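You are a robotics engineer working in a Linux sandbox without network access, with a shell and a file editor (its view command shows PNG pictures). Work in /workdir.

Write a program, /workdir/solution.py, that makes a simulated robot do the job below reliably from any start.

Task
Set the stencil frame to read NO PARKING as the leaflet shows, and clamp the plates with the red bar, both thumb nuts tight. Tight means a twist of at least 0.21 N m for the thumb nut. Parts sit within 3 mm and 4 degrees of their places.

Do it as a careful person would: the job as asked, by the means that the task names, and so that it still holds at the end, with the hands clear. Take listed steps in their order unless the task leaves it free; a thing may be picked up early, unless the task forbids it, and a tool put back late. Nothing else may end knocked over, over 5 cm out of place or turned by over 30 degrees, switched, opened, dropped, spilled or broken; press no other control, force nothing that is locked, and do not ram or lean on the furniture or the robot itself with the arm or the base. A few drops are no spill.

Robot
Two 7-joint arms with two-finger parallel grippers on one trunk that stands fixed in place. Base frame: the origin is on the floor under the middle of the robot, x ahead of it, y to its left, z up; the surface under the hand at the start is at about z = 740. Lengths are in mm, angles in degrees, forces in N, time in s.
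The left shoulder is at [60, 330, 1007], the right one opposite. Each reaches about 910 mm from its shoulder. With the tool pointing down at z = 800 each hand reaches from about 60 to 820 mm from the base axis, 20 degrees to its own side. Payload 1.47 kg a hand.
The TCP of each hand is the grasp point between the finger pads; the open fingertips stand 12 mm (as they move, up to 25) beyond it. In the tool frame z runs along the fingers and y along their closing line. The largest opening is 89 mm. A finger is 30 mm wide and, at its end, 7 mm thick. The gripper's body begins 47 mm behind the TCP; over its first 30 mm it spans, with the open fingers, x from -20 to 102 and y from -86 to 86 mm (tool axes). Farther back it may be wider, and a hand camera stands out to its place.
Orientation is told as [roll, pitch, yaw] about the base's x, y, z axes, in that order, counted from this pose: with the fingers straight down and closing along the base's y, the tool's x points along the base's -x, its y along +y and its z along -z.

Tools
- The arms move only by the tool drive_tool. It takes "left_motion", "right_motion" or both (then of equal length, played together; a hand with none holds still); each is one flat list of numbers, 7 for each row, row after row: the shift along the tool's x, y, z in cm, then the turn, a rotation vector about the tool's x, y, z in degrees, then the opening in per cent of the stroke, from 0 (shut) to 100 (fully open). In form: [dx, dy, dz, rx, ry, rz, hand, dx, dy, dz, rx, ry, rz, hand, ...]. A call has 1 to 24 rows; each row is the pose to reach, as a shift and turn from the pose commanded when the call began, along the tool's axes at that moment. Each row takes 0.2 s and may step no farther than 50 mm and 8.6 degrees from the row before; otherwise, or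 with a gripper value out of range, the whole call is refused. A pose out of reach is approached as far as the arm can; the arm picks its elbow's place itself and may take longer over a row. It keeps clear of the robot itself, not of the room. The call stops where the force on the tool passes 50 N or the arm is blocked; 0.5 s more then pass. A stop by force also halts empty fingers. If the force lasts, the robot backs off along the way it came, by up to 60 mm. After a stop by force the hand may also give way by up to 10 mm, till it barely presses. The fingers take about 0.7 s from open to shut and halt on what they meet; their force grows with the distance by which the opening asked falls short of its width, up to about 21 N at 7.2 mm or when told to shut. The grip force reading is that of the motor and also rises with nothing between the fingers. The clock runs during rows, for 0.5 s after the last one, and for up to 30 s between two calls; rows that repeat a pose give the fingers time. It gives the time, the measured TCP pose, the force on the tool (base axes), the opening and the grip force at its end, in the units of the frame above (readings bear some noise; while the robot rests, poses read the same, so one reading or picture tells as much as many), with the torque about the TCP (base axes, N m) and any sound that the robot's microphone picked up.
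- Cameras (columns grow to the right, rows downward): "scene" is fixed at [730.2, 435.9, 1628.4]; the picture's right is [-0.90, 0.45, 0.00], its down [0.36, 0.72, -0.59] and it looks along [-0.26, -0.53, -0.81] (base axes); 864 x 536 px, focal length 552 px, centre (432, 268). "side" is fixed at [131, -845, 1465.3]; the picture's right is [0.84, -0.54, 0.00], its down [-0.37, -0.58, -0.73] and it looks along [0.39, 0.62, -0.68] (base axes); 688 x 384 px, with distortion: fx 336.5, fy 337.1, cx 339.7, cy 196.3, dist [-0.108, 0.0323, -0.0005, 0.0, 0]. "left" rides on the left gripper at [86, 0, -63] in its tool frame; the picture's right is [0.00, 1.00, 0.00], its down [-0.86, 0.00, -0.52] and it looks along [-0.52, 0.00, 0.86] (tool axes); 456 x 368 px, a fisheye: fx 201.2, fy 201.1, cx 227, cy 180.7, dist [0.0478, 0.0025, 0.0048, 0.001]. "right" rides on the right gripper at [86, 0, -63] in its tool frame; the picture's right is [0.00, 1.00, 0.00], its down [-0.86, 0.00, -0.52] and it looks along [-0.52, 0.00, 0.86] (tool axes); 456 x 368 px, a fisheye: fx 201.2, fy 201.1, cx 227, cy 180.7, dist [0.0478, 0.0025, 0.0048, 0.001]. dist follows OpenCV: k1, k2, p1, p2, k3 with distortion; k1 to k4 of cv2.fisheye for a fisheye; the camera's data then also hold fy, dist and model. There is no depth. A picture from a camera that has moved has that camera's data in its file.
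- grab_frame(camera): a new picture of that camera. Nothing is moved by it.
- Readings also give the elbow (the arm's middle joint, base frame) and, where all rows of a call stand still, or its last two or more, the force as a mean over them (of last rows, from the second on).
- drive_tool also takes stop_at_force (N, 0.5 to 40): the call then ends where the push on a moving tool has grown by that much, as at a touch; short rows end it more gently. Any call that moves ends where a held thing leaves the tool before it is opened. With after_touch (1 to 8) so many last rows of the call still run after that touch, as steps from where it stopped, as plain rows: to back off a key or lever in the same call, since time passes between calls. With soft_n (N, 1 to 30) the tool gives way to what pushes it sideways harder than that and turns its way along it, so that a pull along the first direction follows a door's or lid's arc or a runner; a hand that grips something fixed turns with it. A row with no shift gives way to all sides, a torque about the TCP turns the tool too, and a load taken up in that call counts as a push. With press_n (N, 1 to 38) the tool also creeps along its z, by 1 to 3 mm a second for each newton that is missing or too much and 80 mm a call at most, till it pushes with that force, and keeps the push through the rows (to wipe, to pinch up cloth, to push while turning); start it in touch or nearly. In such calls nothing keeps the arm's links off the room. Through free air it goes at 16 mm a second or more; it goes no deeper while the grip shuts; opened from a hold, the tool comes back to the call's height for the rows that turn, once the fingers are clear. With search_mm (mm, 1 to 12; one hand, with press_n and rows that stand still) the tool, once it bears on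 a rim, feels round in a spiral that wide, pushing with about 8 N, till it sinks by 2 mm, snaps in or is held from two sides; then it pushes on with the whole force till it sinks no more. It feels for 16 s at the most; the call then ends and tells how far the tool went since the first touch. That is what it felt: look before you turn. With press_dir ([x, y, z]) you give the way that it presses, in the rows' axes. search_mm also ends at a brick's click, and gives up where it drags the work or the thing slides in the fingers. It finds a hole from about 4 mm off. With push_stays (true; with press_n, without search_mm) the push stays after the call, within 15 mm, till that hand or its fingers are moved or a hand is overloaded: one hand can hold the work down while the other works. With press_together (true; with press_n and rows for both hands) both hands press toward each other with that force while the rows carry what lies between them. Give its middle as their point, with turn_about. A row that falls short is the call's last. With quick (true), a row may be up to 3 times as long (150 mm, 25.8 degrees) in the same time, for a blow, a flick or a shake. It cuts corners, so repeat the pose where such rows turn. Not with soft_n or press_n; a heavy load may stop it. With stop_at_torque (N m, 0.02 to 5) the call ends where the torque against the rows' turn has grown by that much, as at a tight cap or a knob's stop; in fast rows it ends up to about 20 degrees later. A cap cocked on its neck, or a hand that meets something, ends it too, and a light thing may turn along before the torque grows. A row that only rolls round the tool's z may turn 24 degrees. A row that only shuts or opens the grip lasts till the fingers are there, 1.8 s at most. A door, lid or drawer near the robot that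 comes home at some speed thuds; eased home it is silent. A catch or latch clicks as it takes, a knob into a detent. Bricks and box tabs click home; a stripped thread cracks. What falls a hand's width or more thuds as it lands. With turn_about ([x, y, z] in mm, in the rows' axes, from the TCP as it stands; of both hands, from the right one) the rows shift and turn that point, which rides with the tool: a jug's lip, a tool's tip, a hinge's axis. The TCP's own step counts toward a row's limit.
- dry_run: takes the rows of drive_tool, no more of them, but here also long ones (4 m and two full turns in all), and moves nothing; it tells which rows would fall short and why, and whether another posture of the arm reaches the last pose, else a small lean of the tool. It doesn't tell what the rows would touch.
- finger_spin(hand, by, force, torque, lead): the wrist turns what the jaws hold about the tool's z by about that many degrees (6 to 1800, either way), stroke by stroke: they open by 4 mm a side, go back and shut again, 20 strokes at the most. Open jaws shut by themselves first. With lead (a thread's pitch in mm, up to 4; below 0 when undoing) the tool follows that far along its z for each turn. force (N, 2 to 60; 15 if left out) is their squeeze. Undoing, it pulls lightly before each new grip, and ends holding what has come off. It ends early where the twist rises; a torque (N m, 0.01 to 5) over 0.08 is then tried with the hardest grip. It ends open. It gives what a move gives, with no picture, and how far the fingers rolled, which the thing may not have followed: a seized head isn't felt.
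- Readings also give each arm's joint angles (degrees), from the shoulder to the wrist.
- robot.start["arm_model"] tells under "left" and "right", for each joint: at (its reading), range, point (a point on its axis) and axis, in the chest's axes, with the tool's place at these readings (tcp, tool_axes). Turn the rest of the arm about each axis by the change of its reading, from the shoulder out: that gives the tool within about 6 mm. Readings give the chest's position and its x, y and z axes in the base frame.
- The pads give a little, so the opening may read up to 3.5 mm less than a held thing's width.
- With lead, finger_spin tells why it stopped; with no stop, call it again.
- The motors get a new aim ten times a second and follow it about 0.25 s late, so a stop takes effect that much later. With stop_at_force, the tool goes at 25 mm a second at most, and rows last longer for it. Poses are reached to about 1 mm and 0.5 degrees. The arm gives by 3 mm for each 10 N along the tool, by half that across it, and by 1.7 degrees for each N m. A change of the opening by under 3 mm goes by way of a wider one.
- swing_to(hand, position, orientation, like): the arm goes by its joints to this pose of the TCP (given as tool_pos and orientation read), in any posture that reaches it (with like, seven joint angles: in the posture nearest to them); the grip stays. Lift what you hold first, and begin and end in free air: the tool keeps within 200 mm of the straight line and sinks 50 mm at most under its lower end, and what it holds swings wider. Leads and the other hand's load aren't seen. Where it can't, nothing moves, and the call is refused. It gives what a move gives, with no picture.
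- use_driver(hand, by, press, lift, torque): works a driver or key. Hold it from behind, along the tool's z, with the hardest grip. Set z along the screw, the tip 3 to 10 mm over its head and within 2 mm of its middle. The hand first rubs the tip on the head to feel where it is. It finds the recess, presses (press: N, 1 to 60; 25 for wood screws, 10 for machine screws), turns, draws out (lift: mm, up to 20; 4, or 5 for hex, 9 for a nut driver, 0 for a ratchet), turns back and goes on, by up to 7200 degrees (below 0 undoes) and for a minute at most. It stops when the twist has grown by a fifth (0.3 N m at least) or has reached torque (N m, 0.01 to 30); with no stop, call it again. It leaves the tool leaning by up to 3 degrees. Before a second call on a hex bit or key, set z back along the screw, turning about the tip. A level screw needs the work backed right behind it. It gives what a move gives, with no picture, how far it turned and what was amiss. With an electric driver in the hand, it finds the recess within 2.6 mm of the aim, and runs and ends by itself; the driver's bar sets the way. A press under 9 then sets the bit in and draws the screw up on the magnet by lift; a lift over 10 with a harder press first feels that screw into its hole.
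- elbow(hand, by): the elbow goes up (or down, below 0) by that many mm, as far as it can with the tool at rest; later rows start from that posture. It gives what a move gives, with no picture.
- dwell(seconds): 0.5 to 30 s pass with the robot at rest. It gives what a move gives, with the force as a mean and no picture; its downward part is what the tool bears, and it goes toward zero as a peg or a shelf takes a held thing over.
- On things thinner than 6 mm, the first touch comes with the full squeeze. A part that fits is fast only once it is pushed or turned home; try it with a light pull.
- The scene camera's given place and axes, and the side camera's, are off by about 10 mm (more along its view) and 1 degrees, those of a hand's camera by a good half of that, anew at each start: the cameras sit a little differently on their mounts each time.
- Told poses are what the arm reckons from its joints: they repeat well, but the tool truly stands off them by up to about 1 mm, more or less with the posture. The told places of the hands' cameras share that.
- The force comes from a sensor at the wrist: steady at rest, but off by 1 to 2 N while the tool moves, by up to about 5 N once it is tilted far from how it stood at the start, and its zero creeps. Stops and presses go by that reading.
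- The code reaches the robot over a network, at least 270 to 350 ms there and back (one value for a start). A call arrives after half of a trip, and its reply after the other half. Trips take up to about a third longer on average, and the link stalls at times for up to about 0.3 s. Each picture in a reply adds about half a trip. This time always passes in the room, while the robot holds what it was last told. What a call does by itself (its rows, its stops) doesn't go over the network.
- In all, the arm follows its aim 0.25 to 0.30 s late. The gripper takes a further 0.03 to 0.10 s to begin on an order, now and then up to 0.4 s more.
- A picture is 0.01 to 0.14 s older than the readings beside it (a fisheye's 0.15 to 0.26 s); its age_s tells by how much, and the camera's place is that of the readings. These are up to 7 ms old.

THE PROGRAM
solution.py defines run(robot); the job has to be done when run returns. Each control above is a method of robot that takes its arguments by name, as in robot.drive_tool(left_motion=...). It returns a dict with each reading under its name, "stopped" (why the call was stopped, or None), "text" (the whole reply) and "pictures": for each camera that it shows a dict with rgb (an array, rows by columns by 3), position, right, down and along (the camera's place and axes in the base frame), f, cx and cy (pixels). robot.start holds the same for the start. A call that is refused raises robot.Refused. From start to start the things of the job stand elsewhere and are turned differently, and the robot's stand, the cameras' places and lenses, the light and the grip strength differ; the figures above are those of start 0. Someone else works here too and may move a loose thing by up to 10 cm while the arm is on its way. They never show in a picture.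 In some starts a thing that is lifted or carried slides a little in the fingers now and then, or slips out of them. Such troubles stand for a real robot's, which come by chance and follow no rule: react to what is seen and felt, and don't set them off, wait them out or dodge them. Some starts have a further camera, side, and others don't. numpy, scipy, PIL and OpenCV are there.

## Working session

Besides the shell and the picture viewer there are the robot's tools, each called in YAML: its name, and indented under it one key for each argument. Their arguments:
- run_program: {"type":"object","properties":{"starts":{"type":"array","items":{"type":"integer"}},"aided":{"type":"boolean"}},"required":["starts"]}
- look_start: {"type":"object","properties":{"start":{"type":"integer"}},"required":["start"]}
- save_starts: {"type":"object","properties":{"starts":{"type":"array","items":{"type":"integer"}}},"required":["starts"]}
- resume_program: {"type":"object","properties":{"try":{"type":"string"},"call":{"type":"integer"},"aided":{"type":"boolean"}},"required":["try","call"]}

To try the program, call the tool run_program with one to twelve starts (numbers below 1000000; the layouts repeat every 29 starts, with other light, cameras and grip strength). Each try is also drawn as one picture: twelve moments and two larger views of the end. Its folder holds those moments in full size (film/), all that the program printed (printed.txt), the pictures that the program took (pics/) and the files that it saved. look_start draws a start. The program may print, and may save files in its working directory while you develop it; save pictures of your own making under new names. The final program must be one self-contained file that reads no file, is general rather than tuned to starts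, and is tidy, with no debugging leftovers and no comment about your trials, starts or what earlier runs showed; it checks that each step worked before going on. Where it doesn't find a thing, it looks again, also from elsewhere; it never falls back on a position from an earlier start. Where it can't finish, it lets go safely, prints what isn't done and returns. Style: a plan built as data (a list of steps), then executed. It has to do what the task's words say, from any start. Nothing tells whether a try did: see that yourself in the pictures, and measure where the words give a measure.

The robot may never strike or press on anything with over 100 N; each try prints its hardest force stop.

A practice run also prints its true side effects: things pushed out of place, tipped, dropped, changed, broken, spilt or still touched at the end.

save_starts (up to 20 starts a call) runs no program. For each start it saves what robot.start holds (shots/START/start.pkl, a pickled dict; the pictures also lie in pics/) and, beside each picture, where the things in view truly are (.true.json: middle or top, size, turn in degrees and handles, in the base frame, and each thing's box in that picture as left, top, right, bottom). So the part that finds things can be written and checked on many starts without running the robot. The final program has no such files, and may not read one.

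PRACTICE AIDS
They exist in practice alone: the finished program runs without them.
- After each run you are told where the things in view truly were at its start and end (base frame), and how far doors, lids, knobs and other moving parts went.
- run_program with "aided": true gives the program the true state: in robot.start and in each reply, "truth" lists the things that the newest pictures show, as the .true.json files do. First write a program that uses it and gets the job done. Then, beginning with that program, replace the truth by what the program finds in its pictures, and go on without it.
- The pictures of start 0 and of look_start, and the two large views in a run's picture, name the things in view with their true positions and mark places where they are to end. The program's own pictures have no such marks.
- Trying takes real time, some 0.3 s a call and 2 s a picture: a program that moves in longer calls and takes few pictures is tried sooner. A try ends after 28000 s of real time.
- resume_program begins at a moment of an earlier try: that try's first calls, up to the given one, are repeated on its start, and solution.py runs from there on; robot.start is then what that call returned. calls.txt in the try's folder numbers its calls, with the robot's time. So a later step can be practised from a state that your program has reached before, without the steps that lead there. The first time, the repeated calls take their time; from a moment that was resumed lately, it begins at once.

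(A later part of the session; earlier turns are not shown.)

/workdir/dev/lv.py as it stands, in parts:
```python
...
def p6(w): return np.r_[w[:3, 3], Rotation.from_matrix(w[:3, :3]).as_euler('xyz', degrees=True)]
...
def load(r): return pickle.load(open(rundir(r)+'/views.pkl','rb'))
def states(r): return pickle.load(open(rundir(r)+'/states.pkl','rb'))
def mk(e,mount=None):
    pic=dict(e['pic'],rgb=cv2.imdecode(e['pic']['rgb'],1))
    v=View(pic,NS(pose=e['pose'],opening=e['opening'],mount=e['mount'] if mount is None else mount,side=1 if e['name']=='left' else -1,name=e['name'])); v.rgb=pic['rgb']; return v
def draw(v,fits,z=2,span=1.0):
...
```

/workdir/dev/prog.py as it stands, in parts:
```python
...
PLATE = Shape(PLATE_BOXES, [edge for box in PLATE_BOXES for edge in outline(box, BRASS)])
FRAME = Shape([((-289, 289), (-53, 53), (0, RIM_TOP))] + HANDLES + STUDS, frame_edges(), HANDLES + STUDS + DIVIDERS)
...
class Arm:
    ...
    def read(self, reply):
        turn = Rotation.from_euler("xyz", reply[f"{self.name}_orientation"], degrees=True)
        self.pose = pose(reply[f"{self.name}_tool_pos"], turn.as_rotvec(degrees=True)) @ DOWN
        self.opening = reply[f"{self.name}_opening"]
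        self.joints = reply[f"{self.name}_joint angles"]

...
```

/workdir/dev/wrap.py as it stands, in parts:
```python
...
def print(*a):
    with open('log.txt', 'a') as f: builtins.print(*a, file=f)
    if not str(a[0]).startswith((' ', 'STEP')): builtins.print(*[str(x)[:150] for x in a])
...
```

run_program:
  starts: [17,5,1,3,4,6,7,8,9,11,12,13]

```text
start 17: the program ran to its end; ended at 838 s after 267 calls; force stops 0; side effects: none; picture: runs/014_start17/film.png
truly, at the start (base frame, mm): stencil frame middle [539.0, -145.0, 758.0], turned -94.0 degrees; letter n plate middle [791.0, 225.0, 750.0], turned -57.0 degrees; letter o plate middle [695.0, -264.0, 750.0], turned -110.0 degrees; blank plate middle [738.0, 37.0, 750.0], turned 0.0 degrees; letter p plate middle [545.0, 256.0, 750.0], turned 144.0 degrees; letter a plate middle [693.0, -366.0, 750.0], turned 116.0 degrees; letter r plate middle [710.0, 341.0, 750.0], turned -114.0 degrees; letter k plate middle [693.0, -48.0, 750.0], turned -90.0 degrees; letter i plate middle [531.0, -579.0, 750.0], turned -171.0 degrees; letter n plate middle [770.0, -467.0, 750.0], turned 87.0 degrees; letter g plate middle [704.0, -127.0, 750.0], turned 106.0 degrees; clamp bar middle [428.0, -35.0, 748.0], turned -90.0 degrees; thumb nut middle [657.0, 122.0, 749.0], turned 43.0 degrees; thumb nut middle [450.0, -558.0, 749.0], turned -61.0 degrees
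truly, at the end (base frame, mm): stencil frame middle [537.0, -146.0, 758.0], turned -94.0 degrees; letter n plate middle [554.0, 84.0, 755.0], turned -94.0 degrees; letter o plate middle [551.0, 33.0, 755.0], turned -94.0 degrees; blank plate middle [547.0, -19.0, 755.0], turned -94.0 degrees; letter p plate middle [543.0, -70.0, 755.0], turned -94.0 degrees; letter a plate middle [539.0, -120.0, 755.0], turned -94.0 degrees; letter r plate middle [535.0, -171.0, 755.0], turned -94.0 degrees; letter k plate middle [532.0, -222.0, 755.0], turned -94.0 degrees; letter i plate middle [528.0, -272.0, 755.0], turned -94.0 degrees; letter n plate middle [524.0, -324.0, 755.0], turned -94.0 degrees; letter g plate middle [521.0, -374.0, 755.0], turned -94.0 degrees; clamp bar middle [504.0, -143.0, 755.0], turned -94.0 degrees; thumb nut middle [523.0, 127.0, 772.0], turned -17.0 degrees; thumb nut middle [483.0, -413.0, 772.0], turned -108.0 degrees
ALL DONE calls 267 t=837.9 real=1588

start 5: the program ran to its end; ended at 736 s after 237 calls; force stops 0; side effects: none; picture: runs/014_start5/film.png
truly, at the start (base frame, mm): stencil frame middle [560.0, -144.0, 758.0], turned -89.0 degrees; letter n plate middle [716.0, 148.0, 750.0], turned 73.0 degrees; letter o plate middle [725.0, -298.0, 750.0], turned -75.0 degrees; blank plate middle [699.0, 25.0, 750.0], turned -61.0 degrees; letter p plate middle [576.0, 263.0, 750.0], turned 35.0 degrees; letter a plate middle [716.0, -400.0, 750.0], turned -73.0 degrees; letter r plate middle [701.0, 261.0, 750.0], turned 166.0 degrees; letter k plate middle [721.0, -86.0, 750.0], turned -100.0 degrees; letter i plate middle [621.0, -548.0, 750.0], turned -122.0 degrees; letter n plate middle [816.0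, -427.0, 750.0], turned 164.0 degrees; letter g plate middle [727.0, -200.0, 750.0], turned -101.0 degrees; clamp bar middle [444.0, -77.0, 748.0], turned -89.0 degrees; thumb nut middle [498.0, 222.0, 749.0], turned 156.0 degrees; thumb nut middle [396.0, -284.0, 749.0], turned 75.0 degrees
truly, at the end (base frame, mm): stencil frame middle [559.0, -144.0, 758.0], turned -89.0 degrees; letter n plate middle [556.0, 85.0, 755.0], turned -89.0 degrees; letter o plate middle [557.0, 34.0, 755.0], turned -90.0 degrees; blank plate middle [558.0, -17.0, 755.0], turned -89.0 degrees; letter p plate middle [558.0, -67.0, 755.0], turned -89.0 degrees; letter a plate middle [559.0, -119.0, 755.0], turned -89.0 degrees; letter r plate middle [559.0, -167.0, 758.0], turned -90.0 degrees; letter k plate middle [721.0, -86.0, 750.0], turned -100.0 degrees; letter i plate middle [621.0, -548.0, 750.0], turned -122.0 degrees; letter n plate middle [816.0, -427.0, 750.0], turned 164.0 degrees; letter g plate middle [727.0, -200.0, 750.0], turned -101.0 degrees; clamp bar middle [444.0, -77.0, 748.0], turned -89.0 degrees; thumb nut middle [498.0, 222.0, 749.0], turned 156.0 degrees; thumb nut middle [396.0, -284.0, 749.0], turned 75.0 degrees
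set plate 5, 'A': the part does not lie where it was seen
set plate 5, 'A': the part does not lie where it was seen
set plate 6, 'R': the plate does not lie in its pocket
set plate 6, 'R': the plate does not lie in its pocket
set plate 6, 'R': drive_tool was refused: row 1 steps farther than a row can; nothing moved
set plate 6, 'R': the part does not lie where it was seen
set plate 6, 'R': the part is nowhere to be seen
set plate 6, 'R': the part is nowhere to be seen
GAVE UP

start 1: the program ran to its end; ended at 864 s after 289 calls; force stops 0; side effects: none; picture: runs/014_start1/film.png
truly, at the start (base frame, mm): stencil frame middle [523.0, -93.0, 758.0], turned -91.0 degrees; letter n plate middle [710.0, 159.0, 750.0], turned -59.0 degrees; letter o plate middle [655.0, -238.0, 750.0], turned -76.0 degrees; blank plate middle [663.0, 45.0, 750.0], turned -100.0 degrees; letter p plate middle [514.0, 268.0, 750.0], turned -91.0 degrees; letter a plate middle [708.0, -356.0, 750.0], turned -99.0 degrees; letter r plate middle [692.0, 289.0, 750.0], turned 98.0 degrees; letter k plate middle [644.0, -44.0, 750.0], turned -85.0 degrees; letter i plate middle [417.0, -446.0, 750.0], turned -77.0 degrees; letter n plate middle [643.0, -516.0, 750.0], turned 134.0 degrees; letter g plate middle [668.0, -137.0, 750.0], turned -13.0 degrees; clamp bar middle [413.0, -13.0, 748.0], turned -95.0 degrees; thumb nut middle [328.0, -72.0, 749.0], turned -119.0 degrees; thumb nut middle [436.0, -530.0, 749.0], turned -41.0 degrees
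truly, at the end (base frame, mm): stencil frame middle [518.0, -92.0, 758.0], turned -91.0 degrees; letter n plate middle [521.0, 138.0, 755.0], turned -91.0 degrees; letter o plate middle [520.0, 87.0, 755.0], turned -91.0 degrees; blank plate middle [519.0, 36.0, 755.0], turned -91.0 degrees; letter p plate middle [519.0, -15.0, 755.0], turned -91.0 degrees; letter a plate middle [518.0, -66.0, 755.0], turned -91.0 degrees; letter r plate middle [517.0, -117.0, 755.0], turned -91.0 degrees; letter k plate middle [517.0, -168.0, 755.0], turned -91.0 degrees; letter i plate middle [516.0, -219.0, 755.0], turned -91.0 degrees; letter n plate middle [516.0, -270.0, 755.0], turned -91.0 degrees; letter g plate middle [515.0, -321.0, 755.0], turned -91.0 degrees; clamp bar middle [485.0, -92.0, 755.0], turned -91.0 degrees; thumb nut middle [487.0, 179.0, 772.0], turned -174.0 degrees; thumb nut middle [480.0, -363.0, 772.0], turned -79.0 degrees
set plate 1, 'N': the fingers closed on nothing
set plate 1, 'N': the part does not lie where it was seen
set plate 9, 'N': the move was stopped: stopped in row 2 (right hand): the held thing left the tool; the commanded pose is now the measured one
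ALL DONE calls 289 t=863.5 real=1660

start 3: the program ran to its end; ended at 814 s after 267 calls; force stops 0; side effects: none; picture: runs/014_start3/film.png
truly, at the start (base frame, mm): stencil frame middle [456.0, -68.0, 758.0], turned -91.0 degrees; letter n plate middle [728.0, 154.0, 750.0], turned -15.0 degrees; letter o plate middle [628.0, -27.0, 750.0], turned -127.0 degrees; blank plate middle [287.0, 64.0, 750.0], turned 3.0 degrees; letter p plate middle [368.0, 413.0, 750.0], turned -140.0 degrees; letter a plate middle [609.0, -263.0, 750.0], turned -98.0 degrees; letter r plate middle [527.0, 320.0, 750.0], turned 164.0 degrees; letter k plate middle [600.0, 111.0, 750.0], turned 18.0 degrees; letter i plate middle [522.0, -421.0, 750.0], turned -85.0 degrees; letter n plate middle [643.0, -381.0, 750.0], turned -89.0 degrees; letter g plate middle [608.0, -134.0, 750.0], turned 123.0 degrees; clamp bar middle [353.0, 4.0, 748.0], turned -88.0 degrees; thumb nut middle [301.0, 245.0, 749.0], turned -147.0 degrees; thumb nut middle [303.0, -446.0, 749.0], turned -46.0 degrees; leaflet middle [823.0, -149.0, 873.0], turned -89.0 degrees
truly, at the end (base frame, mm): stencil frame middle [455.0, -68.0, 758.0], turned -92.0 degrees; letter n plate middle [462.0, 162.0, 755.0], turned -91.0 degrees; letter o plate middle [460.0, 111.0, 755.0], turned -92.0 degrees; blank plate middle [459.0, 60.0, 755.0], turned -91.0 degrees; letter p plate middle [458.0, 9.0, 755.0], turned -92.0 degrees; letter a plate middle [457.0, -42.0, 755.0], turned -92.0 degrees; letter r plate middle [455.0, -93.0, 755.0], turned -92.0 degrees; letter k plate middle [454.0, -144.0, 755.0], turned -92.0 degrees; letter i plate middle [452.0, -195.0, 755.0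], turned -92.0 degrees; letter n plate middle [451.0, -246.0, 755.0], turned -92.0 degrees; letter g plate middle [449.0, -297.0, 755.0], turned -92.0 degrees; clamp bar middle [422.0, -67.0, 755.0], turned -92.0 degrees; thumb nut middle [429.0, 204.0, 772.0], turned 131.0 degrees; thumb nut middle [414.0, -337.0, 772.0], turned -75.0 degrees
set plate 9, 'N': the part does not lie where it was seen
ALL DONE calls 267 t=813.6 real=1547

start 4: the program ran to its end; ended at 921 s after 299 calls; force stops 0; side effects: none; picture: runs/014_start4/film.png
truly, at the start (base frame, mm): stencil frame middle [516.0, -124.0, 758.0], turned -88.0 degrees; letter n plate middle [520.0, 331.0, 750.0], turned -108.0 degrees; letter o plate middle [661.0, -313.0, 750.0], turned -93.0 degrees; blank plate middle [654.0, -28.0, 750.0], turned -59.0 degrees; letter p plate middle [663.0, 228.0, 750.0], turned -114.0 degrees; letter a plate middle [686.0, -439.0, 750.0], turned -92.0 degrees; letter r plate middle [692.0, 85.0, 750.0], turned -54.0 degrees; letter k plate middle [655.0, -123.0, 750.0], turned -81.0 degrees; letter i plate middle [385.0, -485.0, 750.0], turned 119.0 degrees; letter n plate middle [631.0, -562.0, 750.0], turned -42.0 degrees; letter g plate middle [643.0, -202.0, 750.0], turned -89.0 degrees; clamp bar middle [421.0, -73.0, 748.0], turned -90.0 degrees; thumb nut middle [350.0, 3.0, 749.0], turned -17.0 degrees; thumb nut middle [539.0, -605.0, 749.0], turned 150.0 degrees
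truly, at the end (base frame, mm): stencil frame middle [514.0, -124.0, 758.0], turned -88.0 degrees; letter n plate middle [508.0, 105.0, 755.0], turned -88.0 degrees; letter o plate middle [509.0, 54.0, 755.0], turned -89.0 degrees; blank plate middle [511.0, 3.0, 755.0], turned -88.0 degrees; letter p plate middle [511.0, -48.0, 755.0], turned -88.0 degrees; letter a plate middle [514.0, -99.0, 755.0], turned -88.0 degrees; letter r plate middle [515.0, -149.0, 755.0], turned -88.0 degrees; letter k plate middle [517.0, -201.0, 755.0], turned -88.0 degrees; letter i plate middle [519.0, -252.0, 755.0], turned -88.0 degrees; letter n plate middle [520.0, -302.0, 755.0], turned -88.0 degrees; letter g plate middle [521.0, -353.0, 755.0], turned -88.0 degrees; clamp bar middle [481.0, -124.0, 755.0], turned -88.0 degrees; thumb nut middle [472.0, 146.0, 772.0], turned -77.0 degrees; thumb nut middle [488.0, -396.0, 772.0], turned 85.0 degrees
set plate 2, 'O': the plate does not lie in its pocket
set plate 5, 'A': the move was stopped: stopped in row 1 (right hand): the held thing left the tool; the commanded pose is now the measured one
lay the bar over the studs: the move was stopped: stopped in row 1 (left hand): the held thing left the tool; the commanded pose is now the measured o
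ALL DONE calls 299 t=921.1 real=1799

start 6: the program ran to its end; ended at 646 s after 360 calls; force stops 0; side effects: none; picture: runs/014_start6/film.png
truly, at the start (base frame, mm): stencil frame middle [514.0, 36.0, 758.0], turned -90.0 degrees; letter n plate middle [635.0, 270.0, 750.0], turned -108.0 degrees; letter o plate middle [655.0, -93.0, 750.0], turned -81.0 degrees; blank plate middle [685.0, 186.0, 750.0], turned -84.0 degrees; letter p plate middle [564.0, 438.0, 750.0], turned -165.0 degrees; letter a plate middle [679.0, -178.0, 750.0], turned -86.0 degrees; letter r plate middle [796.0, 326.0, 750.0], turned -24.0 degrees; letter k plate middle [655.0, 109.0, 750.0], turned -98.0 degrees; letter i plate middle [404.0, -375.0, 750.0], turned -37.0 degrees; letter n plate middle [728.0, -302.0, 750.0], turned 77.0 degrees; letter g plate middle [680.0, 26.0, 750.0], turned 84.0 degrees; clamp bar middle [383.0, 75.0, 748.0], turned -97.0 degrees; thumb nut middle [649.0, 441.0, 749.0], turned -85.0 degrees; thumb nut middle [606.0, -289.0, 749.0], turned 118.0 degrees
truly, at the end (base frame, mm): stencil frame middle [514.0, 36.0, 758.0], turned -90.0 degrees; letter n plate middle [513.0, 265.0, 755.0], turned -90.0 degrees; letter o plate middle [513.0, 214.0, 755.0], turned -89.0 degrees; blank plate middle [514.0, 163.0, 755.0], turned -90.0 degrees; letter p plate middle [514.0, 112.0, 755.0], turned -90.0 degrees; letter a plate middle [514.0, 62.0, 755.0], turned -90.0 degrees; letter r plate middle [515.0, 11.0, 755.0], turned -90.0 degrees; letter k plate middle [515.0, -40.0, 755.0], turned -90.0 degrees; letter i plate middle [515.0, -91.0, 755.0], turned -90.0 degrees; letter n plate middle [515.0, -143.0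, 755.0], turned -89.0 degrees; letter g plate middle [516.0, -193.0, 755.0], turned -90.0 degrees; clamp bar middle [383.0, 75.0, 748.0], turned -97.0 degrees; thumb nut middle [649.0, 441.0, 749.0], turned -85.0 degrees; thumb nut middle [606.0, -289.0, 749.0], turned 118.0 degrees; leaflet middle [862.0, 29.0, 873.0], turned -85.0 degrees
set plate 3, ' ': the plate does not lie in its pocket
set plate 5, 'A': the plate does not lie in its pocket
set plate 10, 'G': the plate does not lie in its pocket
set plate 10, 'G': the plate does not lie in its pocket
set plate 10, 'G': the plate does not lie in its pocket
set plate 10, 'G': the plate does not lie in its pocket
set plate 10, 'G': the plate does not lie in its pocket
check the text: a plate is amiss
check the text: the plate does not lie in its pocket
check the text: the part does not lie where it was seen
check the text: the plate does not lie in its pocket
check the text: the plate does not lie in its pocket
check the text: the fingers closed on nothing
GAVE UP

start 7: the program ran to its end; ended at 841 s after 263 calls; force stops 0; side effects: none; picture: runs/014_start7/film.png
truly, at the start (base frame, mm): stencil frame middle [408.0, -100.0, 758.0], turned -90.0 degrees; letter n plate middle [570.0, 114.0, 750.0], turned -90.0 degrees; letter o plate middle [530.0, -270.0, 750.0], turned 92.0 degrees; blank plate middle [564.0, 47.0, 750.0], turned -84.0 degrees; letter p plate middle [373.0, 304.0, 750.0], turned -60.0 degrees; letter a plate middle [588.0, -350.0, 750.0], turned 111.0 degrees; letter r plate middle [558.0, 291.0, 750.0], turned 17.0 degrees; letter k plate middle [540.0, -44.0, 750.0], turned 61.0 degrees; letter i plate middle [340.0, -552.0, 750.0], turned -97.0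 degrees; letter n plate middle [525.0, -458.0, 750.0], turned -145.0 degrees; letter g plate middle [562.0, -147.0, 750.0], turned -122.0 degrees; clamp bar middle [272.0, -129.0, 748.0], turned 82.0 degrees; thumb nut middle [617.0, 185.0, 749.0], turned -112.0 degrees; thumb nut middle [294.0, -470.0, 749.0], turned 112.0 degrees; leaflet middle [777.0, -216.0, 873.0], turned -92.0 degrees
truly, at the end (base frame, mm): stencil frame middle [408.0, -99.0, 758.0], turned -90.0 degrees; letter n plate middle [409.0, 130.0, 755.0], turned -90.0 degrees; letter o plate middle [408.0, 80.0, 755.0], turned -90.0 degrees; blank plate middle [408.0, 28.0, 755.0], turned -90.0 degrees; letter p plate middle [408.0, -23.0, 755.0], turned -90.0 degrees; letter a plate middle [408.0, -74.0, 755.0], turned -90.0 degrees; letter r plate middle [408.0, -125.0, 755.0], turned -90.0 degrees; letter k plate middle [408.0, -175.0, 755.0], turned -90.0 degrees; letter i plate middle [408.0, -226.0, 755.0], turned -90.0 degrees; letter n plate middle [407.0, -278.0, 755.0], turned -90.0 degrees; letter g plate middle [407.0, -329.0, 755.0], turned -90.0 degrees; clamp bar middle [373.0, -98.0, 755.0], turned 90.0 degrees; thumb nut middle [374.0, 172.0, 772.0], turned 145.0 degrees; thumb nut middle [373.0, -370.0, 772.0], turned 81.0 degrees
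ALL DONE calls 263 t=840.9 real=1565

start 8: the program ran to its end; ended at 335 s after 179 calls; force stops 0; side effects: none; picture: runs/014_start8/film.png
truly, at the start (base frame, mm): stencil frame middle [491.0, 16.0, 758.0], turned -89.0 degrees; letter n plate middle [539.0, 458.0, 750.0], turned -29.0 degrees; letter o plate middle [654.0, -144.0, 750.0], turned 97.0 degrees; blank plate middle [668.0, 209.0, 750.0], turned -116.0 degrees; letter p plate middle [511.0, 353.0, 750.0], turned -89.0 degrees; letter a plate middle [722.0, -339.0, 750.0], turned -145.0 degrees; letter r plate middle [655.0, 315.0, 750.0], turned 37.0 degrees; letter k plate middle [617.0, 63.0, 750.0], turned -93.0 degrees; letter i plate middle [485.0, -398.0, 750.0], turned 12.0 degrees; letter n plate middle [629.0, -354.0, 750.0], turned -172.0 degrees; letter g plate middle [633.0, -39.0, 750.0], turned 112.0 degrees; clamp bar middle [329.0, 117.0, 748.0], turned 90.0 degrees; thumb nut middle [384.0, 75.0, 749.0], turned 128.0 degrees; thumb nut middle [650.0, -213.0, 749.0], turned 12.0 degrees
truly, at the end (base frame, mm): stencil frame middle [490.0, 16.0, 758.0], turned -89.0 degrees; letter n plate middle [486.0, 245.0, 755.0], turned -89.0 degrees; letter o plate middle [486.0, 195.0, 755.0], turned -88.0 degrees; blank plate middle [488.0, 143.0, 755.0], turned -89.0 degrees; letter p plate middle [489.0, 92.0, 755.0], turned -89.0 degrees; letter a plate middle [489.0, 36.0, 758.0], turned -89.0 degrees; letter r plate middle [655.0, 315.0, 750.0], turned 37.0 degrees; letter k plate middle [617.0, 63.0, 750.0], turned -93.0 degrees; letter i plate middle [485.0, -398.0, 750.0], turned 12.0 degrees; letter n plate middle [629.0, -354.0, 750.0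], turned -172.0 degrees; letter g plate middle [633.0, -39.0, 750.0], turned 112.0 degrees; clamp bar middle [329.0, 117.0, 748.0], turned 90.0 degrees; thumb nut middle [384.0, 75.0, 749.0], turned 128.0 degrees; thumb nut middle [650.0, -213.0, 749.0], turned 12.0 degrees; leaflet middle [875.0, 66.0, 873.0], turned -79.0 degrees
set plate 2, 'O': the part does not lie where it was seen
set plate 5, 'A': the plate does not lie in its pocket
set plate 5, 'A': the plate does not lie in its pocket
set plate 5, 'A': the plate does not lie in its pocket
set plate 5, 'A': drive_tool was refused: row 1 steps farther than a row can; nothing moved
set plate 5, 'A': drive_tool was refused: row 1 steps farther than a row can; nothing moved
set plate 5, 'A': the plate does not lie in its pocket
GAVE UP

start 9: the program ran to its end; ended at 894 s after 289 calls; force stops 0; side effects: none; picture: runs/014_start9/film.png
truly, at the start (base frame, mm): stencil frame middle [471.0, -35.0, 758.0], turned -87.0 degrees; letter n plate middle [641.0, 92.0, 750.0], turned -105.0 degrees; letter o plate middle [606.0, -221.0, 750.0], turned -74.0 degrees; blank plate middle [665.0, 325.0, 750.0], turned 72.0 degrees; letter p plate middle [422.0, 360.0, 750.0], turned -2.0 degrees; letter a plate middle [724.0, -318.0, 750.0], turned -115.0 degrees; letter r plate middle [629.0, 209.0, 750.0], turned -111.0 degrees; letter k plate middle [635.0, 5.0, 750.0], turned -87.0 degrees; letter i plate middle [395.0, -464.0, 750.0], turned 24.0 degrees; letter n plate middle [764.0, -442.0, 750.0], turned 82.0 degrees; letter g plate middle [611.0, -70.0, 750.0], turned -82.0 degrees; clamp bar middle [361.0, -24.0, 748.0], turned 93.0 degrees; thumb nut middle [513.0,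 419.0, 749.0], turned 32.0 degrees; thumb nut middle [486.0, -407.0, 749.0], turned -153.0 degrees; leaflet middle [831.0, 19.0, 873.0], turned -83.0 degrees
truly, at the end (base frame, mm): stencil frame middle [470.0, -35.0, 758.0], turned -87.0 degrees; letter n plate middle [458.0, 194.0, 755.0], turned -87.0 degrees; letter o plate middle [460.0, 144.0, 755.0], turned -87.0 degrees; blank plate middle [463.0, 92.0, 755.0], turned -87.0 degrees; letter p plate middle [466.0, 41.0, 755.0], turned -88.0 degrees; letter a plate middle [468.0, -10.0, 755.0], turned -88.0 degrees; letter r plate middle [471.0, -61.0, 755.0], turned -87.0 degrees; letter k plate middle [474.0, -112.0, 755.0], turned -87.0 degrees; letter i plate middle [476.0, -162.0, 755.0], turned -88.0 degrees; letter n plate middle [479.0, -214.0, 755.0], turned -87.0 degrees; letter g plate middle [482.0, -264.0, 755.0], turned -87.0 degrees; clamp bar middle [436.0, -37.0, 755.0], turned 93.0 degrees; thumb nut middle [422.0, 234.0, 772.0], turned -135.0 degrees; thumb nut middle [450.0, -307.0, 772.0], turned 131.0 degrees
set plate 5, 'A': the plate does not lie in its pocket
ALL DONE calls 289 t=893.9 real=1643

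start 11: the program ran to its end; ended at 899 s after 306 calls; force stops 0; side effects: none; picture: runs/014_start11/film.png
truly, at the start (base frame, mm): stencil frame middle [512.0, 73.0, 758.0], turned -88.0 degrees; letter n plate middle [666.0, 292.0, 750.0], turned -111.0 degrees; letter o plate middle [652.0, -144.0, 750.0], turned -36.0 degrees; blank plate middle [666.0, 194.0, 750.0], turned -65.0 degrees; letter p plate middle [557.0, 480.0, 750.0], turned 41.0 degrees; letter a plate middle [546.0, -318.0, 750.0], turned 125.0 degrees; letter r plate middle [680.0, 429.0, 750.0], turned -30.0 degrees; letter k plate middle [673.0, 109.0, 750.0], turned -98.0 degrees; letter i plate middle [739.0, -315.0, 750.0], turned -58.0 degrees; letter n plate middle [526.0, -433.0, 750.0], turned 115.0 degrees; letter g plate middle [656.0, 11.0, 750.0], turned -112.0 degrees; clamp bar middle [394.0, 128.0, 748.0], turned -92.0 degrees; thumb nut middle [505.0, 398.0, 749.0], turned -95.0 degrees; thumb nut middle [389.0, -230.0, 749.0], turned 7.0 degrees; leaflet middle [878.0, -13.0, 873.0], turned -103.0 degrees
truly, at the end (base frame, mm): stencil frame middle [511.0, 73.0, 758.0], turned -88.0 degrees; letter n plate middle [505.0, 303.0, 755.0], turned -88.0 degrees; letter o plate middle [506.0, 251.0, 755.0], turned -88.0 degrees; blank plate middle [508.0, 201.0, 755.0], turned -88.0 degrees; letter p plate middle [509.0, 150.0, 755.0], turned -88.0 degrees; letter a plate middle [511.0, 99.0, 755.0], turned -88.0 degrees; letter r plate middle [513.0, 48.0, 755.0], turned -88.0 degrees; letter k plate middle [514.0, -3.0, 755.0], turned -88.0 degrees; letter i plate middle [515.0, -54.0, 755.0], turned -88.0 degrees; letter n plate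 middle [517.0, -105.0, 755.0], turned -88.0 degrees; letter g plate middle [519.0, -156.0, 755.0], turned -88.0 degrees; clamp bar middle [477.0, 72.0, 755.0], turned -88.0 degrees; thumb nut middle [469.0, 343.0, 772.0], turned -153.0 degrees; thumb nut middle [486.0, -199.0, 772.0], turned -78.0 degrees
set plate 5, 'A': the plate does not lie in its pocket
check the text: a plate is amiss
ALL DONE calls 306 t=899.2 real=1755

start 12: the program ran to its end; ended at 866 s after 284 calls; force stops 0; side effects: none; picture: runs/014_start12/film.png
truly, at the start (base frame, mm): stencil frame middle [398.0, -43.0, 758.0], turned -92.0 degrees; letter n plate middle [542.0, 241.0, 750.0], turned -99.0 degrees; letter o plate middle [690.0, -362.0, 750.0], turned -20.0 degrees; blank plate middle [589.0, 136.0, 750.0], turned -88.0 degrees; letter p plate middle [334.0, 354.0, 750.0], turned -163.0 degrees; letter a plate middle [564.0, -184.0, 750.0], turned -67.0 degrees; letter r plate middle [659.0, 330.0, 750.0], turned 41.0 degrees; letter k plate middle [530.0, 35.0, 750.0], turned -85.0 degrees; letter i plate middle [565.0, -376.0, 750.0], turned 86.0 degrees; letter n plate middle [539.0, -291.0, 750.0], turned -86.0 degrees; letter g plate middle [571.0, -54.0, 750.0], turned 52.0 degrees; clamp bar middle [282.0, -32.0, 748.0], turned 88.0 degrees; thumb nut middle [629.0, 242.0, 749.0], turned -58.0 degrees; thumb nut middle [303.0, -469.0, 749.0], turned 174.0 degrees; leaflet middle [792.0, -21.0, 873.0], turned -80.0 degrees; line paint can middle [888.0, 520.0, 855.0], turned -70.0 degrees
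truly, at the end (base frame, mm): stencil frame middle [397.0, -44.0, 758.0], turned -92.0 degrees; letter n plate middle [405.0, 185.0, 755.0], turned -92.0 degrees; letter o plate middle [403.0, 134.0, 755.0], turned -92.0 degrees; blank plate middle [401.0, 84.0, 755.0], turned -92.0 degrees; letter p plate middle [399.0, 33.0, 755.0], turned -92.0 degrees; letter a plate middle [397.0, -18.0, 755.0], turned -92.0 degrees; letter r plate middle [397.0, -69.0, 755.0], turned -92.0 degrees; letter k plate middle [395.0, -120.0, 755.0], turned -92.0 degrees; letter i plate middle [393.0, -172.0, 755.0], turned -92.0 degrees; letter n plate middle [392.0, -222.0, 755.0], turned -92.0 degrees; letter g plate middle [390.0, -273.0, 755.0], turned -92.0 degrees; clamp bar middle [363.0, -42.0, 755.0], turned 88.0 degrees; thumb nut middle [372.0, 228.0, 772.0], turned 60.0 degrees; thumb nut middle [354.0, -314.0, 772.0], turned 149.0 degrees
set the first nut on its stud: the part does not lie where it was seen
ALL DONE calls 284 t=865.8 real=1640

start 13: the program ran to its end; ended at 1004 s after 379 calls; force stops 0; side effects: none; picture: runs/014_start13/film.png
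truly, at the start (base frame, mm): stencil frame middle [413.0, 34.0, 758.0], turned -90.0 degrees; letter n plate middle [570.0, 426.0, 750.0], turned 111.0 degrees; letter o plate middle [543.0, -132.0, 750.0], turned -90.0 degrees; blank plate middle [542.0, 184.0, 750.0], turned -100.0 degrees; letter p plate middle [365.0, 414.0, 750.0], turned 161.0 degrees; letter a plate middle [578.0, -212.0, 750.0], turned -92.0 degrees; letter r plate middle [605.0, 272.0, 750.0], turned 78.0 degrees; letter k plate middle [557.0, 95.0, 750.0], turned -113.0 degrees; letter i plate middle [427.0, -425.0, 750.0], turned -33.0 degrees; letter n plate middle [670.0, -299.0, 750.0], turned 65.0 degrees; letter g plate middle [520.0, -42.0, 750.0], turned 18.0 degrees; clamp bar middle [257.0, -148.0, 748.0], turned -91.0 degrees; thumb nut middle [302.0, 294.0, 749.0], turned 67.0 degrees; thumb nut middle [347.0, -419.0, 749.0], turned 87.0 degrees; leaflet middle [793.0, 8.0, 873.0], turned -94.0 degrees
truly, at the end (base frame, mm): stencil frame middle [411.0, 34.0, 758.0], turned -90.0 degrees; letter n plate middle [413.0, 264.0, 755.0], turned -90.0 degrees; letter o plate middle [412.0, 213.0, 755.0], turned -90.0 degrees; blank plate middle [413.0, 161.0, 755.0], turned -90.0 degrees; letter p plate middle [412.0, 111.0, 755.0], turned -91.0 degrees; letter a plate middle [412.0, 59.0, 755.0], turned -90.0 degrees; letter r plate middle [412.0, 8.0, 755.0], turned -90.0 degrees; letter k plate middle [411.0, -42.0, 755.0], turned -90.0 degrees; letter i plate middle [411.0, -94.0, 755.0], turned -90.0 degrees; letter n plate middle [411.0, -144.0, 755.0], turned -90.0 degrees; letter g plate middle [410.0, -196.0, 755.0], turned -90.0 degrees; clamp bar middle [378.0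, 34.0, 755.0], turned -90.0 degrees; thumb nut middle [379.0, 306.0, 772.0], turned 31.0 degrees; thumb nut middle [375.0, -236.0, 772.0], turned 120.0 degrees
set plate 4, 'P': the plate does not lie in its pocket
set plate 4, 'P': the plate does not lie in its pocket
set plate 4, 'P': the plate does not lie in its pocket
set plate 5, 'A': the plate does not lie in its pocket
set plate 7, 'K': the plate does not lie in its pocket
set plate 7, 'K': the plate does not lie in its pocket
set plate 7, 'K': the plate does not lie in its pocket
set plate 9, 'N': the plate does not lie in its pocket
ALL DONE calls 379 t=1004.2 real=1840
```

```bash
cd /workdir && cat > dev/sp.py <<'EOF'
import sys,re,glob
import numpy as np
num=lambda s: np.array([float(x) for x in re.findall(r'-?\d+\.?\d*',s)])
d=sorted(glob.glob(f'/workdir/runs/{sys.argv[1]}*'))[-1]; on=False; out=''
L=open(d+'/log.txt').read().split('\n'); last=''; k=0
f=lambda n: f"{n[0]:.2f}["+' '.join(f'{x:.1f}' for x in n[1:7])+']'
for i,l in enumerate(L):
    if l.startswith('STEP'): on=l.split()[1] in sys.argv[2:]
    if not on: continue
    if ' view ' in l: last=l.split()[-1]; k=0; out+=('\n' if last=='pick' else '\n   ')+f"v{l.split()[2]}{l.split()[3][0]} {last}"
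    elif 'fit FRAME' in l: out+=' F'+f(num(l))
    elif 'fit PLATE' in l:
        k+=1
        if k==1 or (k==2 and last=='set_plate'): out+=' P'+f(num(l))
    elif 'set_plate>lower' in l: o=num(l.split('] [')[1].split(']')[0]); out+=f" t{num(L[i+1])[2]-3:.1f}L{np.hypot(*o[:2]):.0f}"
    elif l and not l.startswith((' ','STEP')): out+=' !'+l.split(': ',1)[-1][:30]
print(out)
EOF
python3 dev/sp.py 014_start8 6; python3 dev/sp.py 014_start6 11 | head -8;  python3 dev/sp.py 014_start13 5 | head -8; python3 dev/sp.py 014_start5 6 7 | head -18
```

```text
   v24l seek
   v25l seek
v26r pick P1.00[3.4 -3.3 -0.3 0.0 0.1 0.5]
   v27r carry P1.00[0.6 0.3 -0.3 -0.2 0.3 0.2] F0.81[2.7 0.3 0.3 -0.0 0.1 0.0] t-0.8L4
   v28r set_plate F0.91[5.7 -0.2 0.4 -0.0 0.1 -0.0] P1.00[-1.1 -0.8 0.2 -0.0 0.0 -0.1] !the plate does not lie in its 
v29l pick P1.00[-2.1 -0.0 0.2 -0.1 -0.0 0.6]
   v30l carry P0.84[0.8 -0.2 0.3 0.5 -0.2 0.1] F0.83[-1.8 -0.5 -0.2 -0.0 0.1 0.0] t7.3L0 t7.3L0 t7.2L0 t7.3L0 t7.3L0
   v31l set_plate F0.87[-2.0 -0.3 0.1 -0.0 0.1 -0.1] P0.66[-3.9 0.6 0.0 0.0 0.0 -0.9] P0.91[0.8 0.7 6.8 1.1 -8.6 -1.5] !the plate does not lie in its 
v32l pick P0.80[-2.1 -0.3 0.0 -0.0 -0.0 0.7]
   v33l carry P0.91[0.6 -0.6 0.8 0.4 1.1 0.1] F0.84[-2.0 -0.6 0.4 -0.0 0.1 0.0] t6.9L1 t7.2L1 t7.1L1 t7.3L1 t7.0L1
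   v34l set_plate F0.87[0.1 0.3 0.3 -0.0 0.1 -0.1] P0.70[-0.6 0.7 0.0 0.0 0.0 0.6] P1.00[1.5 0.8 6.2 1.1 -8.7 -0.5] !the plate does not lie in its 
v35l pick P0.83[-1.6 -0.5 0.0 -0.0 -0.0 0.4] !drive_tool was refused: row 1 
v36l pick P0.83[-0.3 0.1 0.0 -0.0 -0.0 -0.1] !drive_tool was refused: row 1 
v37l pick P0.83[-1.8 -0.7 0.1 -0.0 -0.0 1.0]
   v38l carry P0.80[-0.6 -0.8 -1.8 0.2 0.2 -0.0] F0.84[0.1 0.2 0.2 -0.0 0.1 0.0] t7.2L1 t7.4L1 t7.4L0 t7.3L0 t7.4L0
   v39l set_plate F0.87[-0.1 0.2 0.1 -0.0 0.1 -0.1] P0.69[-0.8 -0.7 0.0 -0.0 0.0 -0.0] P0.95[0.6 -0.6 5.2 0.6 -8.0 -0.6] !the plate does not lie in its  !GAVE UP

v45r pick P1.00[-0.9 -1.5 0.2 -0.0 0.0 0.0]
   v46r carry P0.90[0.5 -0.5 -0.7 0.3 -0.6 0.1] F1.00[-0.2 0.2 -0.1 0.0 -0.0 0.0] t0.5L0
   v47r set_plate F1.00[-0.0 -0.3 -0.3 0.0 -0.1 0.0] P0.56[-0.6 0.7 0.0 -0.0 -0.0 0.7] P0.88[1.4 1.1 4.4 1.8 0.8 -0.7] !the plate does not lie in its 
v48r pick P0.85[-0.6 -0.2 0.1 -0.0 0.0 0.5]
   v49r carry P0.96[1.3 -0.1 1.3 0.4 -0.6 0.2] F1.00[-0.0 0.2 -0.1 0.0 -0.1 -0.0] t0.6L0
   v50r set_plate F1.00[-0.2 -0.3 -0.5 0.0 -0.0 0.0] P0.79[-0.7 0.0 0.2 -0.1 0.0 0.3] P0.80[0.1 1.4 2.8 -0.6 -2.9 2.2] !the plate does not lie in its 
v51r pick P0.70[0.9 -0.6 -0.0 0.0 0.0 -0.9]

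v19l pick P1.00[1.1 -1.0 -0.3 0.0 0.1 -0.2]
   v20l carry P1.00[-0.5 -0.2 0.6 -0.1 -0.3 0.2] F1.00[0.8 0.5 -0.2 -0.0 0.0 0.1] t0.5L0
   v21l set_plate F0.97[-0.8 0.3 -0.5 0.0 0.1 -0.0] P0.97[1.0 -0.5 -0.2 0.0 0.0 -1.1] !the plate does not lie in its 
v22l pick P0.97[0.5 -0.0 -0.2 0.0 0.0 0.4]
   v23l carry P1.00[-1.5 -0.3 0.7 0.1 -0.0 0.1] F1.00[0.9 0.4 -0.1 0.0 0.0 0.1] t0.7L0
   v24l set_plate F0.97[-0.8 0.4 -0.4 0.0 0.1 0.1] P0.97[0.9 -0.1 -0.2 0.0 0.0 -1.0] !the plate does not lie in its 
v25l pick P0.98[0.1 -0.0 -0.2 0.1 0.0 0.1]

v22r pick P0.00[0.0 0.0 0.0 0.0 0.0 -0.0]
   v23r look_round !the part does not lie where it
v24r pick P1.00[-0.8 -0.9 -0.2 -0.0 -0.0 -0.5]
   v25r carry P1.00[0.6 -1.0 -2.5 -7.3 -0.0 0.2]
v26r pick P0.19[-9.2 1.5 -0.0 0.0 0.0 1.1]
   v27r look_round !the part does not lie where it
v28r pick P1.00[0.7 0.1 -0.1 0.0 0.0 0.1]
   v29r carry P1.00[0.3 0.5 -1.0 0.1 -0.3 0.0] F1.00[0.8 0.6 -1.3 0.1 -0.0 -0.3] t-0.2L0
   v30r set_plate F0.98[-1.4 0.3 -1.7 0.1 0.1 -0.4] P1.00[-0.4 -0.2 -0.0 0.0 0.0 -0.1]
v31l pick P0.94[-0.7 0.4 0.6 -0.1 -0.1 0.0]
   v32l carry P1.00[-1.3 0.1 0.2 -0.2 -0.7 0.0] F0.69[-3.9 -0.3 0.9 -0.0 -0.1 -0.2] t6.4L9 t1.2L9
   v33l set_plate F0.79[0.3 -0.2 0.8 -0.0 -0.1 0.0] P0.87[5.5 -0.6 0.1 -0.0 0.0 -0.1] P0.94[5.4 -0.8 -1.1 -1.4 3.0 -1.1] !the plate does not lie in its 
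v34r pick P0.80[-0.4 1.4 -0.0 0.0 0.0 -0.3]
   v35r carry P1.00[-2.2 0.4 1.9 0.3 -2.5 -0.1] F0.90[1.5 0.4 -1.2 0.1 0.0 -0.4] t4.8L3 t4.8L3 t4.7L3 t4.6L3 t4.8L3
   v36r set_plate F0.87[2.8 -0.0 -1.6 0.1 0.1 -0.5] P0.84[-1.6 0.1 0.0 -0.0 -0.0 -1.2] P0.89[-1.6 0.0 3.5 0.0 8.6 -1.0] !the plate does not lie in its 
v37r pick P0.83[0.1 -0.1 0.0 -0.0 -0.0 -0.1] !drive_tool was refused: row 1 
v38r pick P0.89[-2.2 -0.3 0.0 -0.0 0.0 -0.1]
```

```bash
cd /workdir && cat > dev/m5.py <<'EOF'
from lv import *
ims=[]
for r,k in (('014_start8',27),('014_start8',30),('014_start5',32),('014_start13',21)):
    L=load(r); e=L[k]; v=mk(e); f=[f for f in e['fits'] if f[0]=='FRAME'][0]; F=states(r)[2]['frame']; print(p6(F))
    ims.append(draw(v,[(FRAME,F,f[6])],2)[60:660,80:830])
cv2.imwrite('/workdir/v/a.png',np.vstack([np.hstack(ims[:2]),np.hstack(ims[2:])]))
EOF
python3 dev/m5.py
```

```text
[490.7   16.01 740.     0.     0.   -88.79]
[490.7   16.01 740.     0.     0.   -88.79]
[ 560.49 -143.27  740.      0.      0.    -89.21]
[412.26  34.39 740.     0.     0.   -90.28]
```

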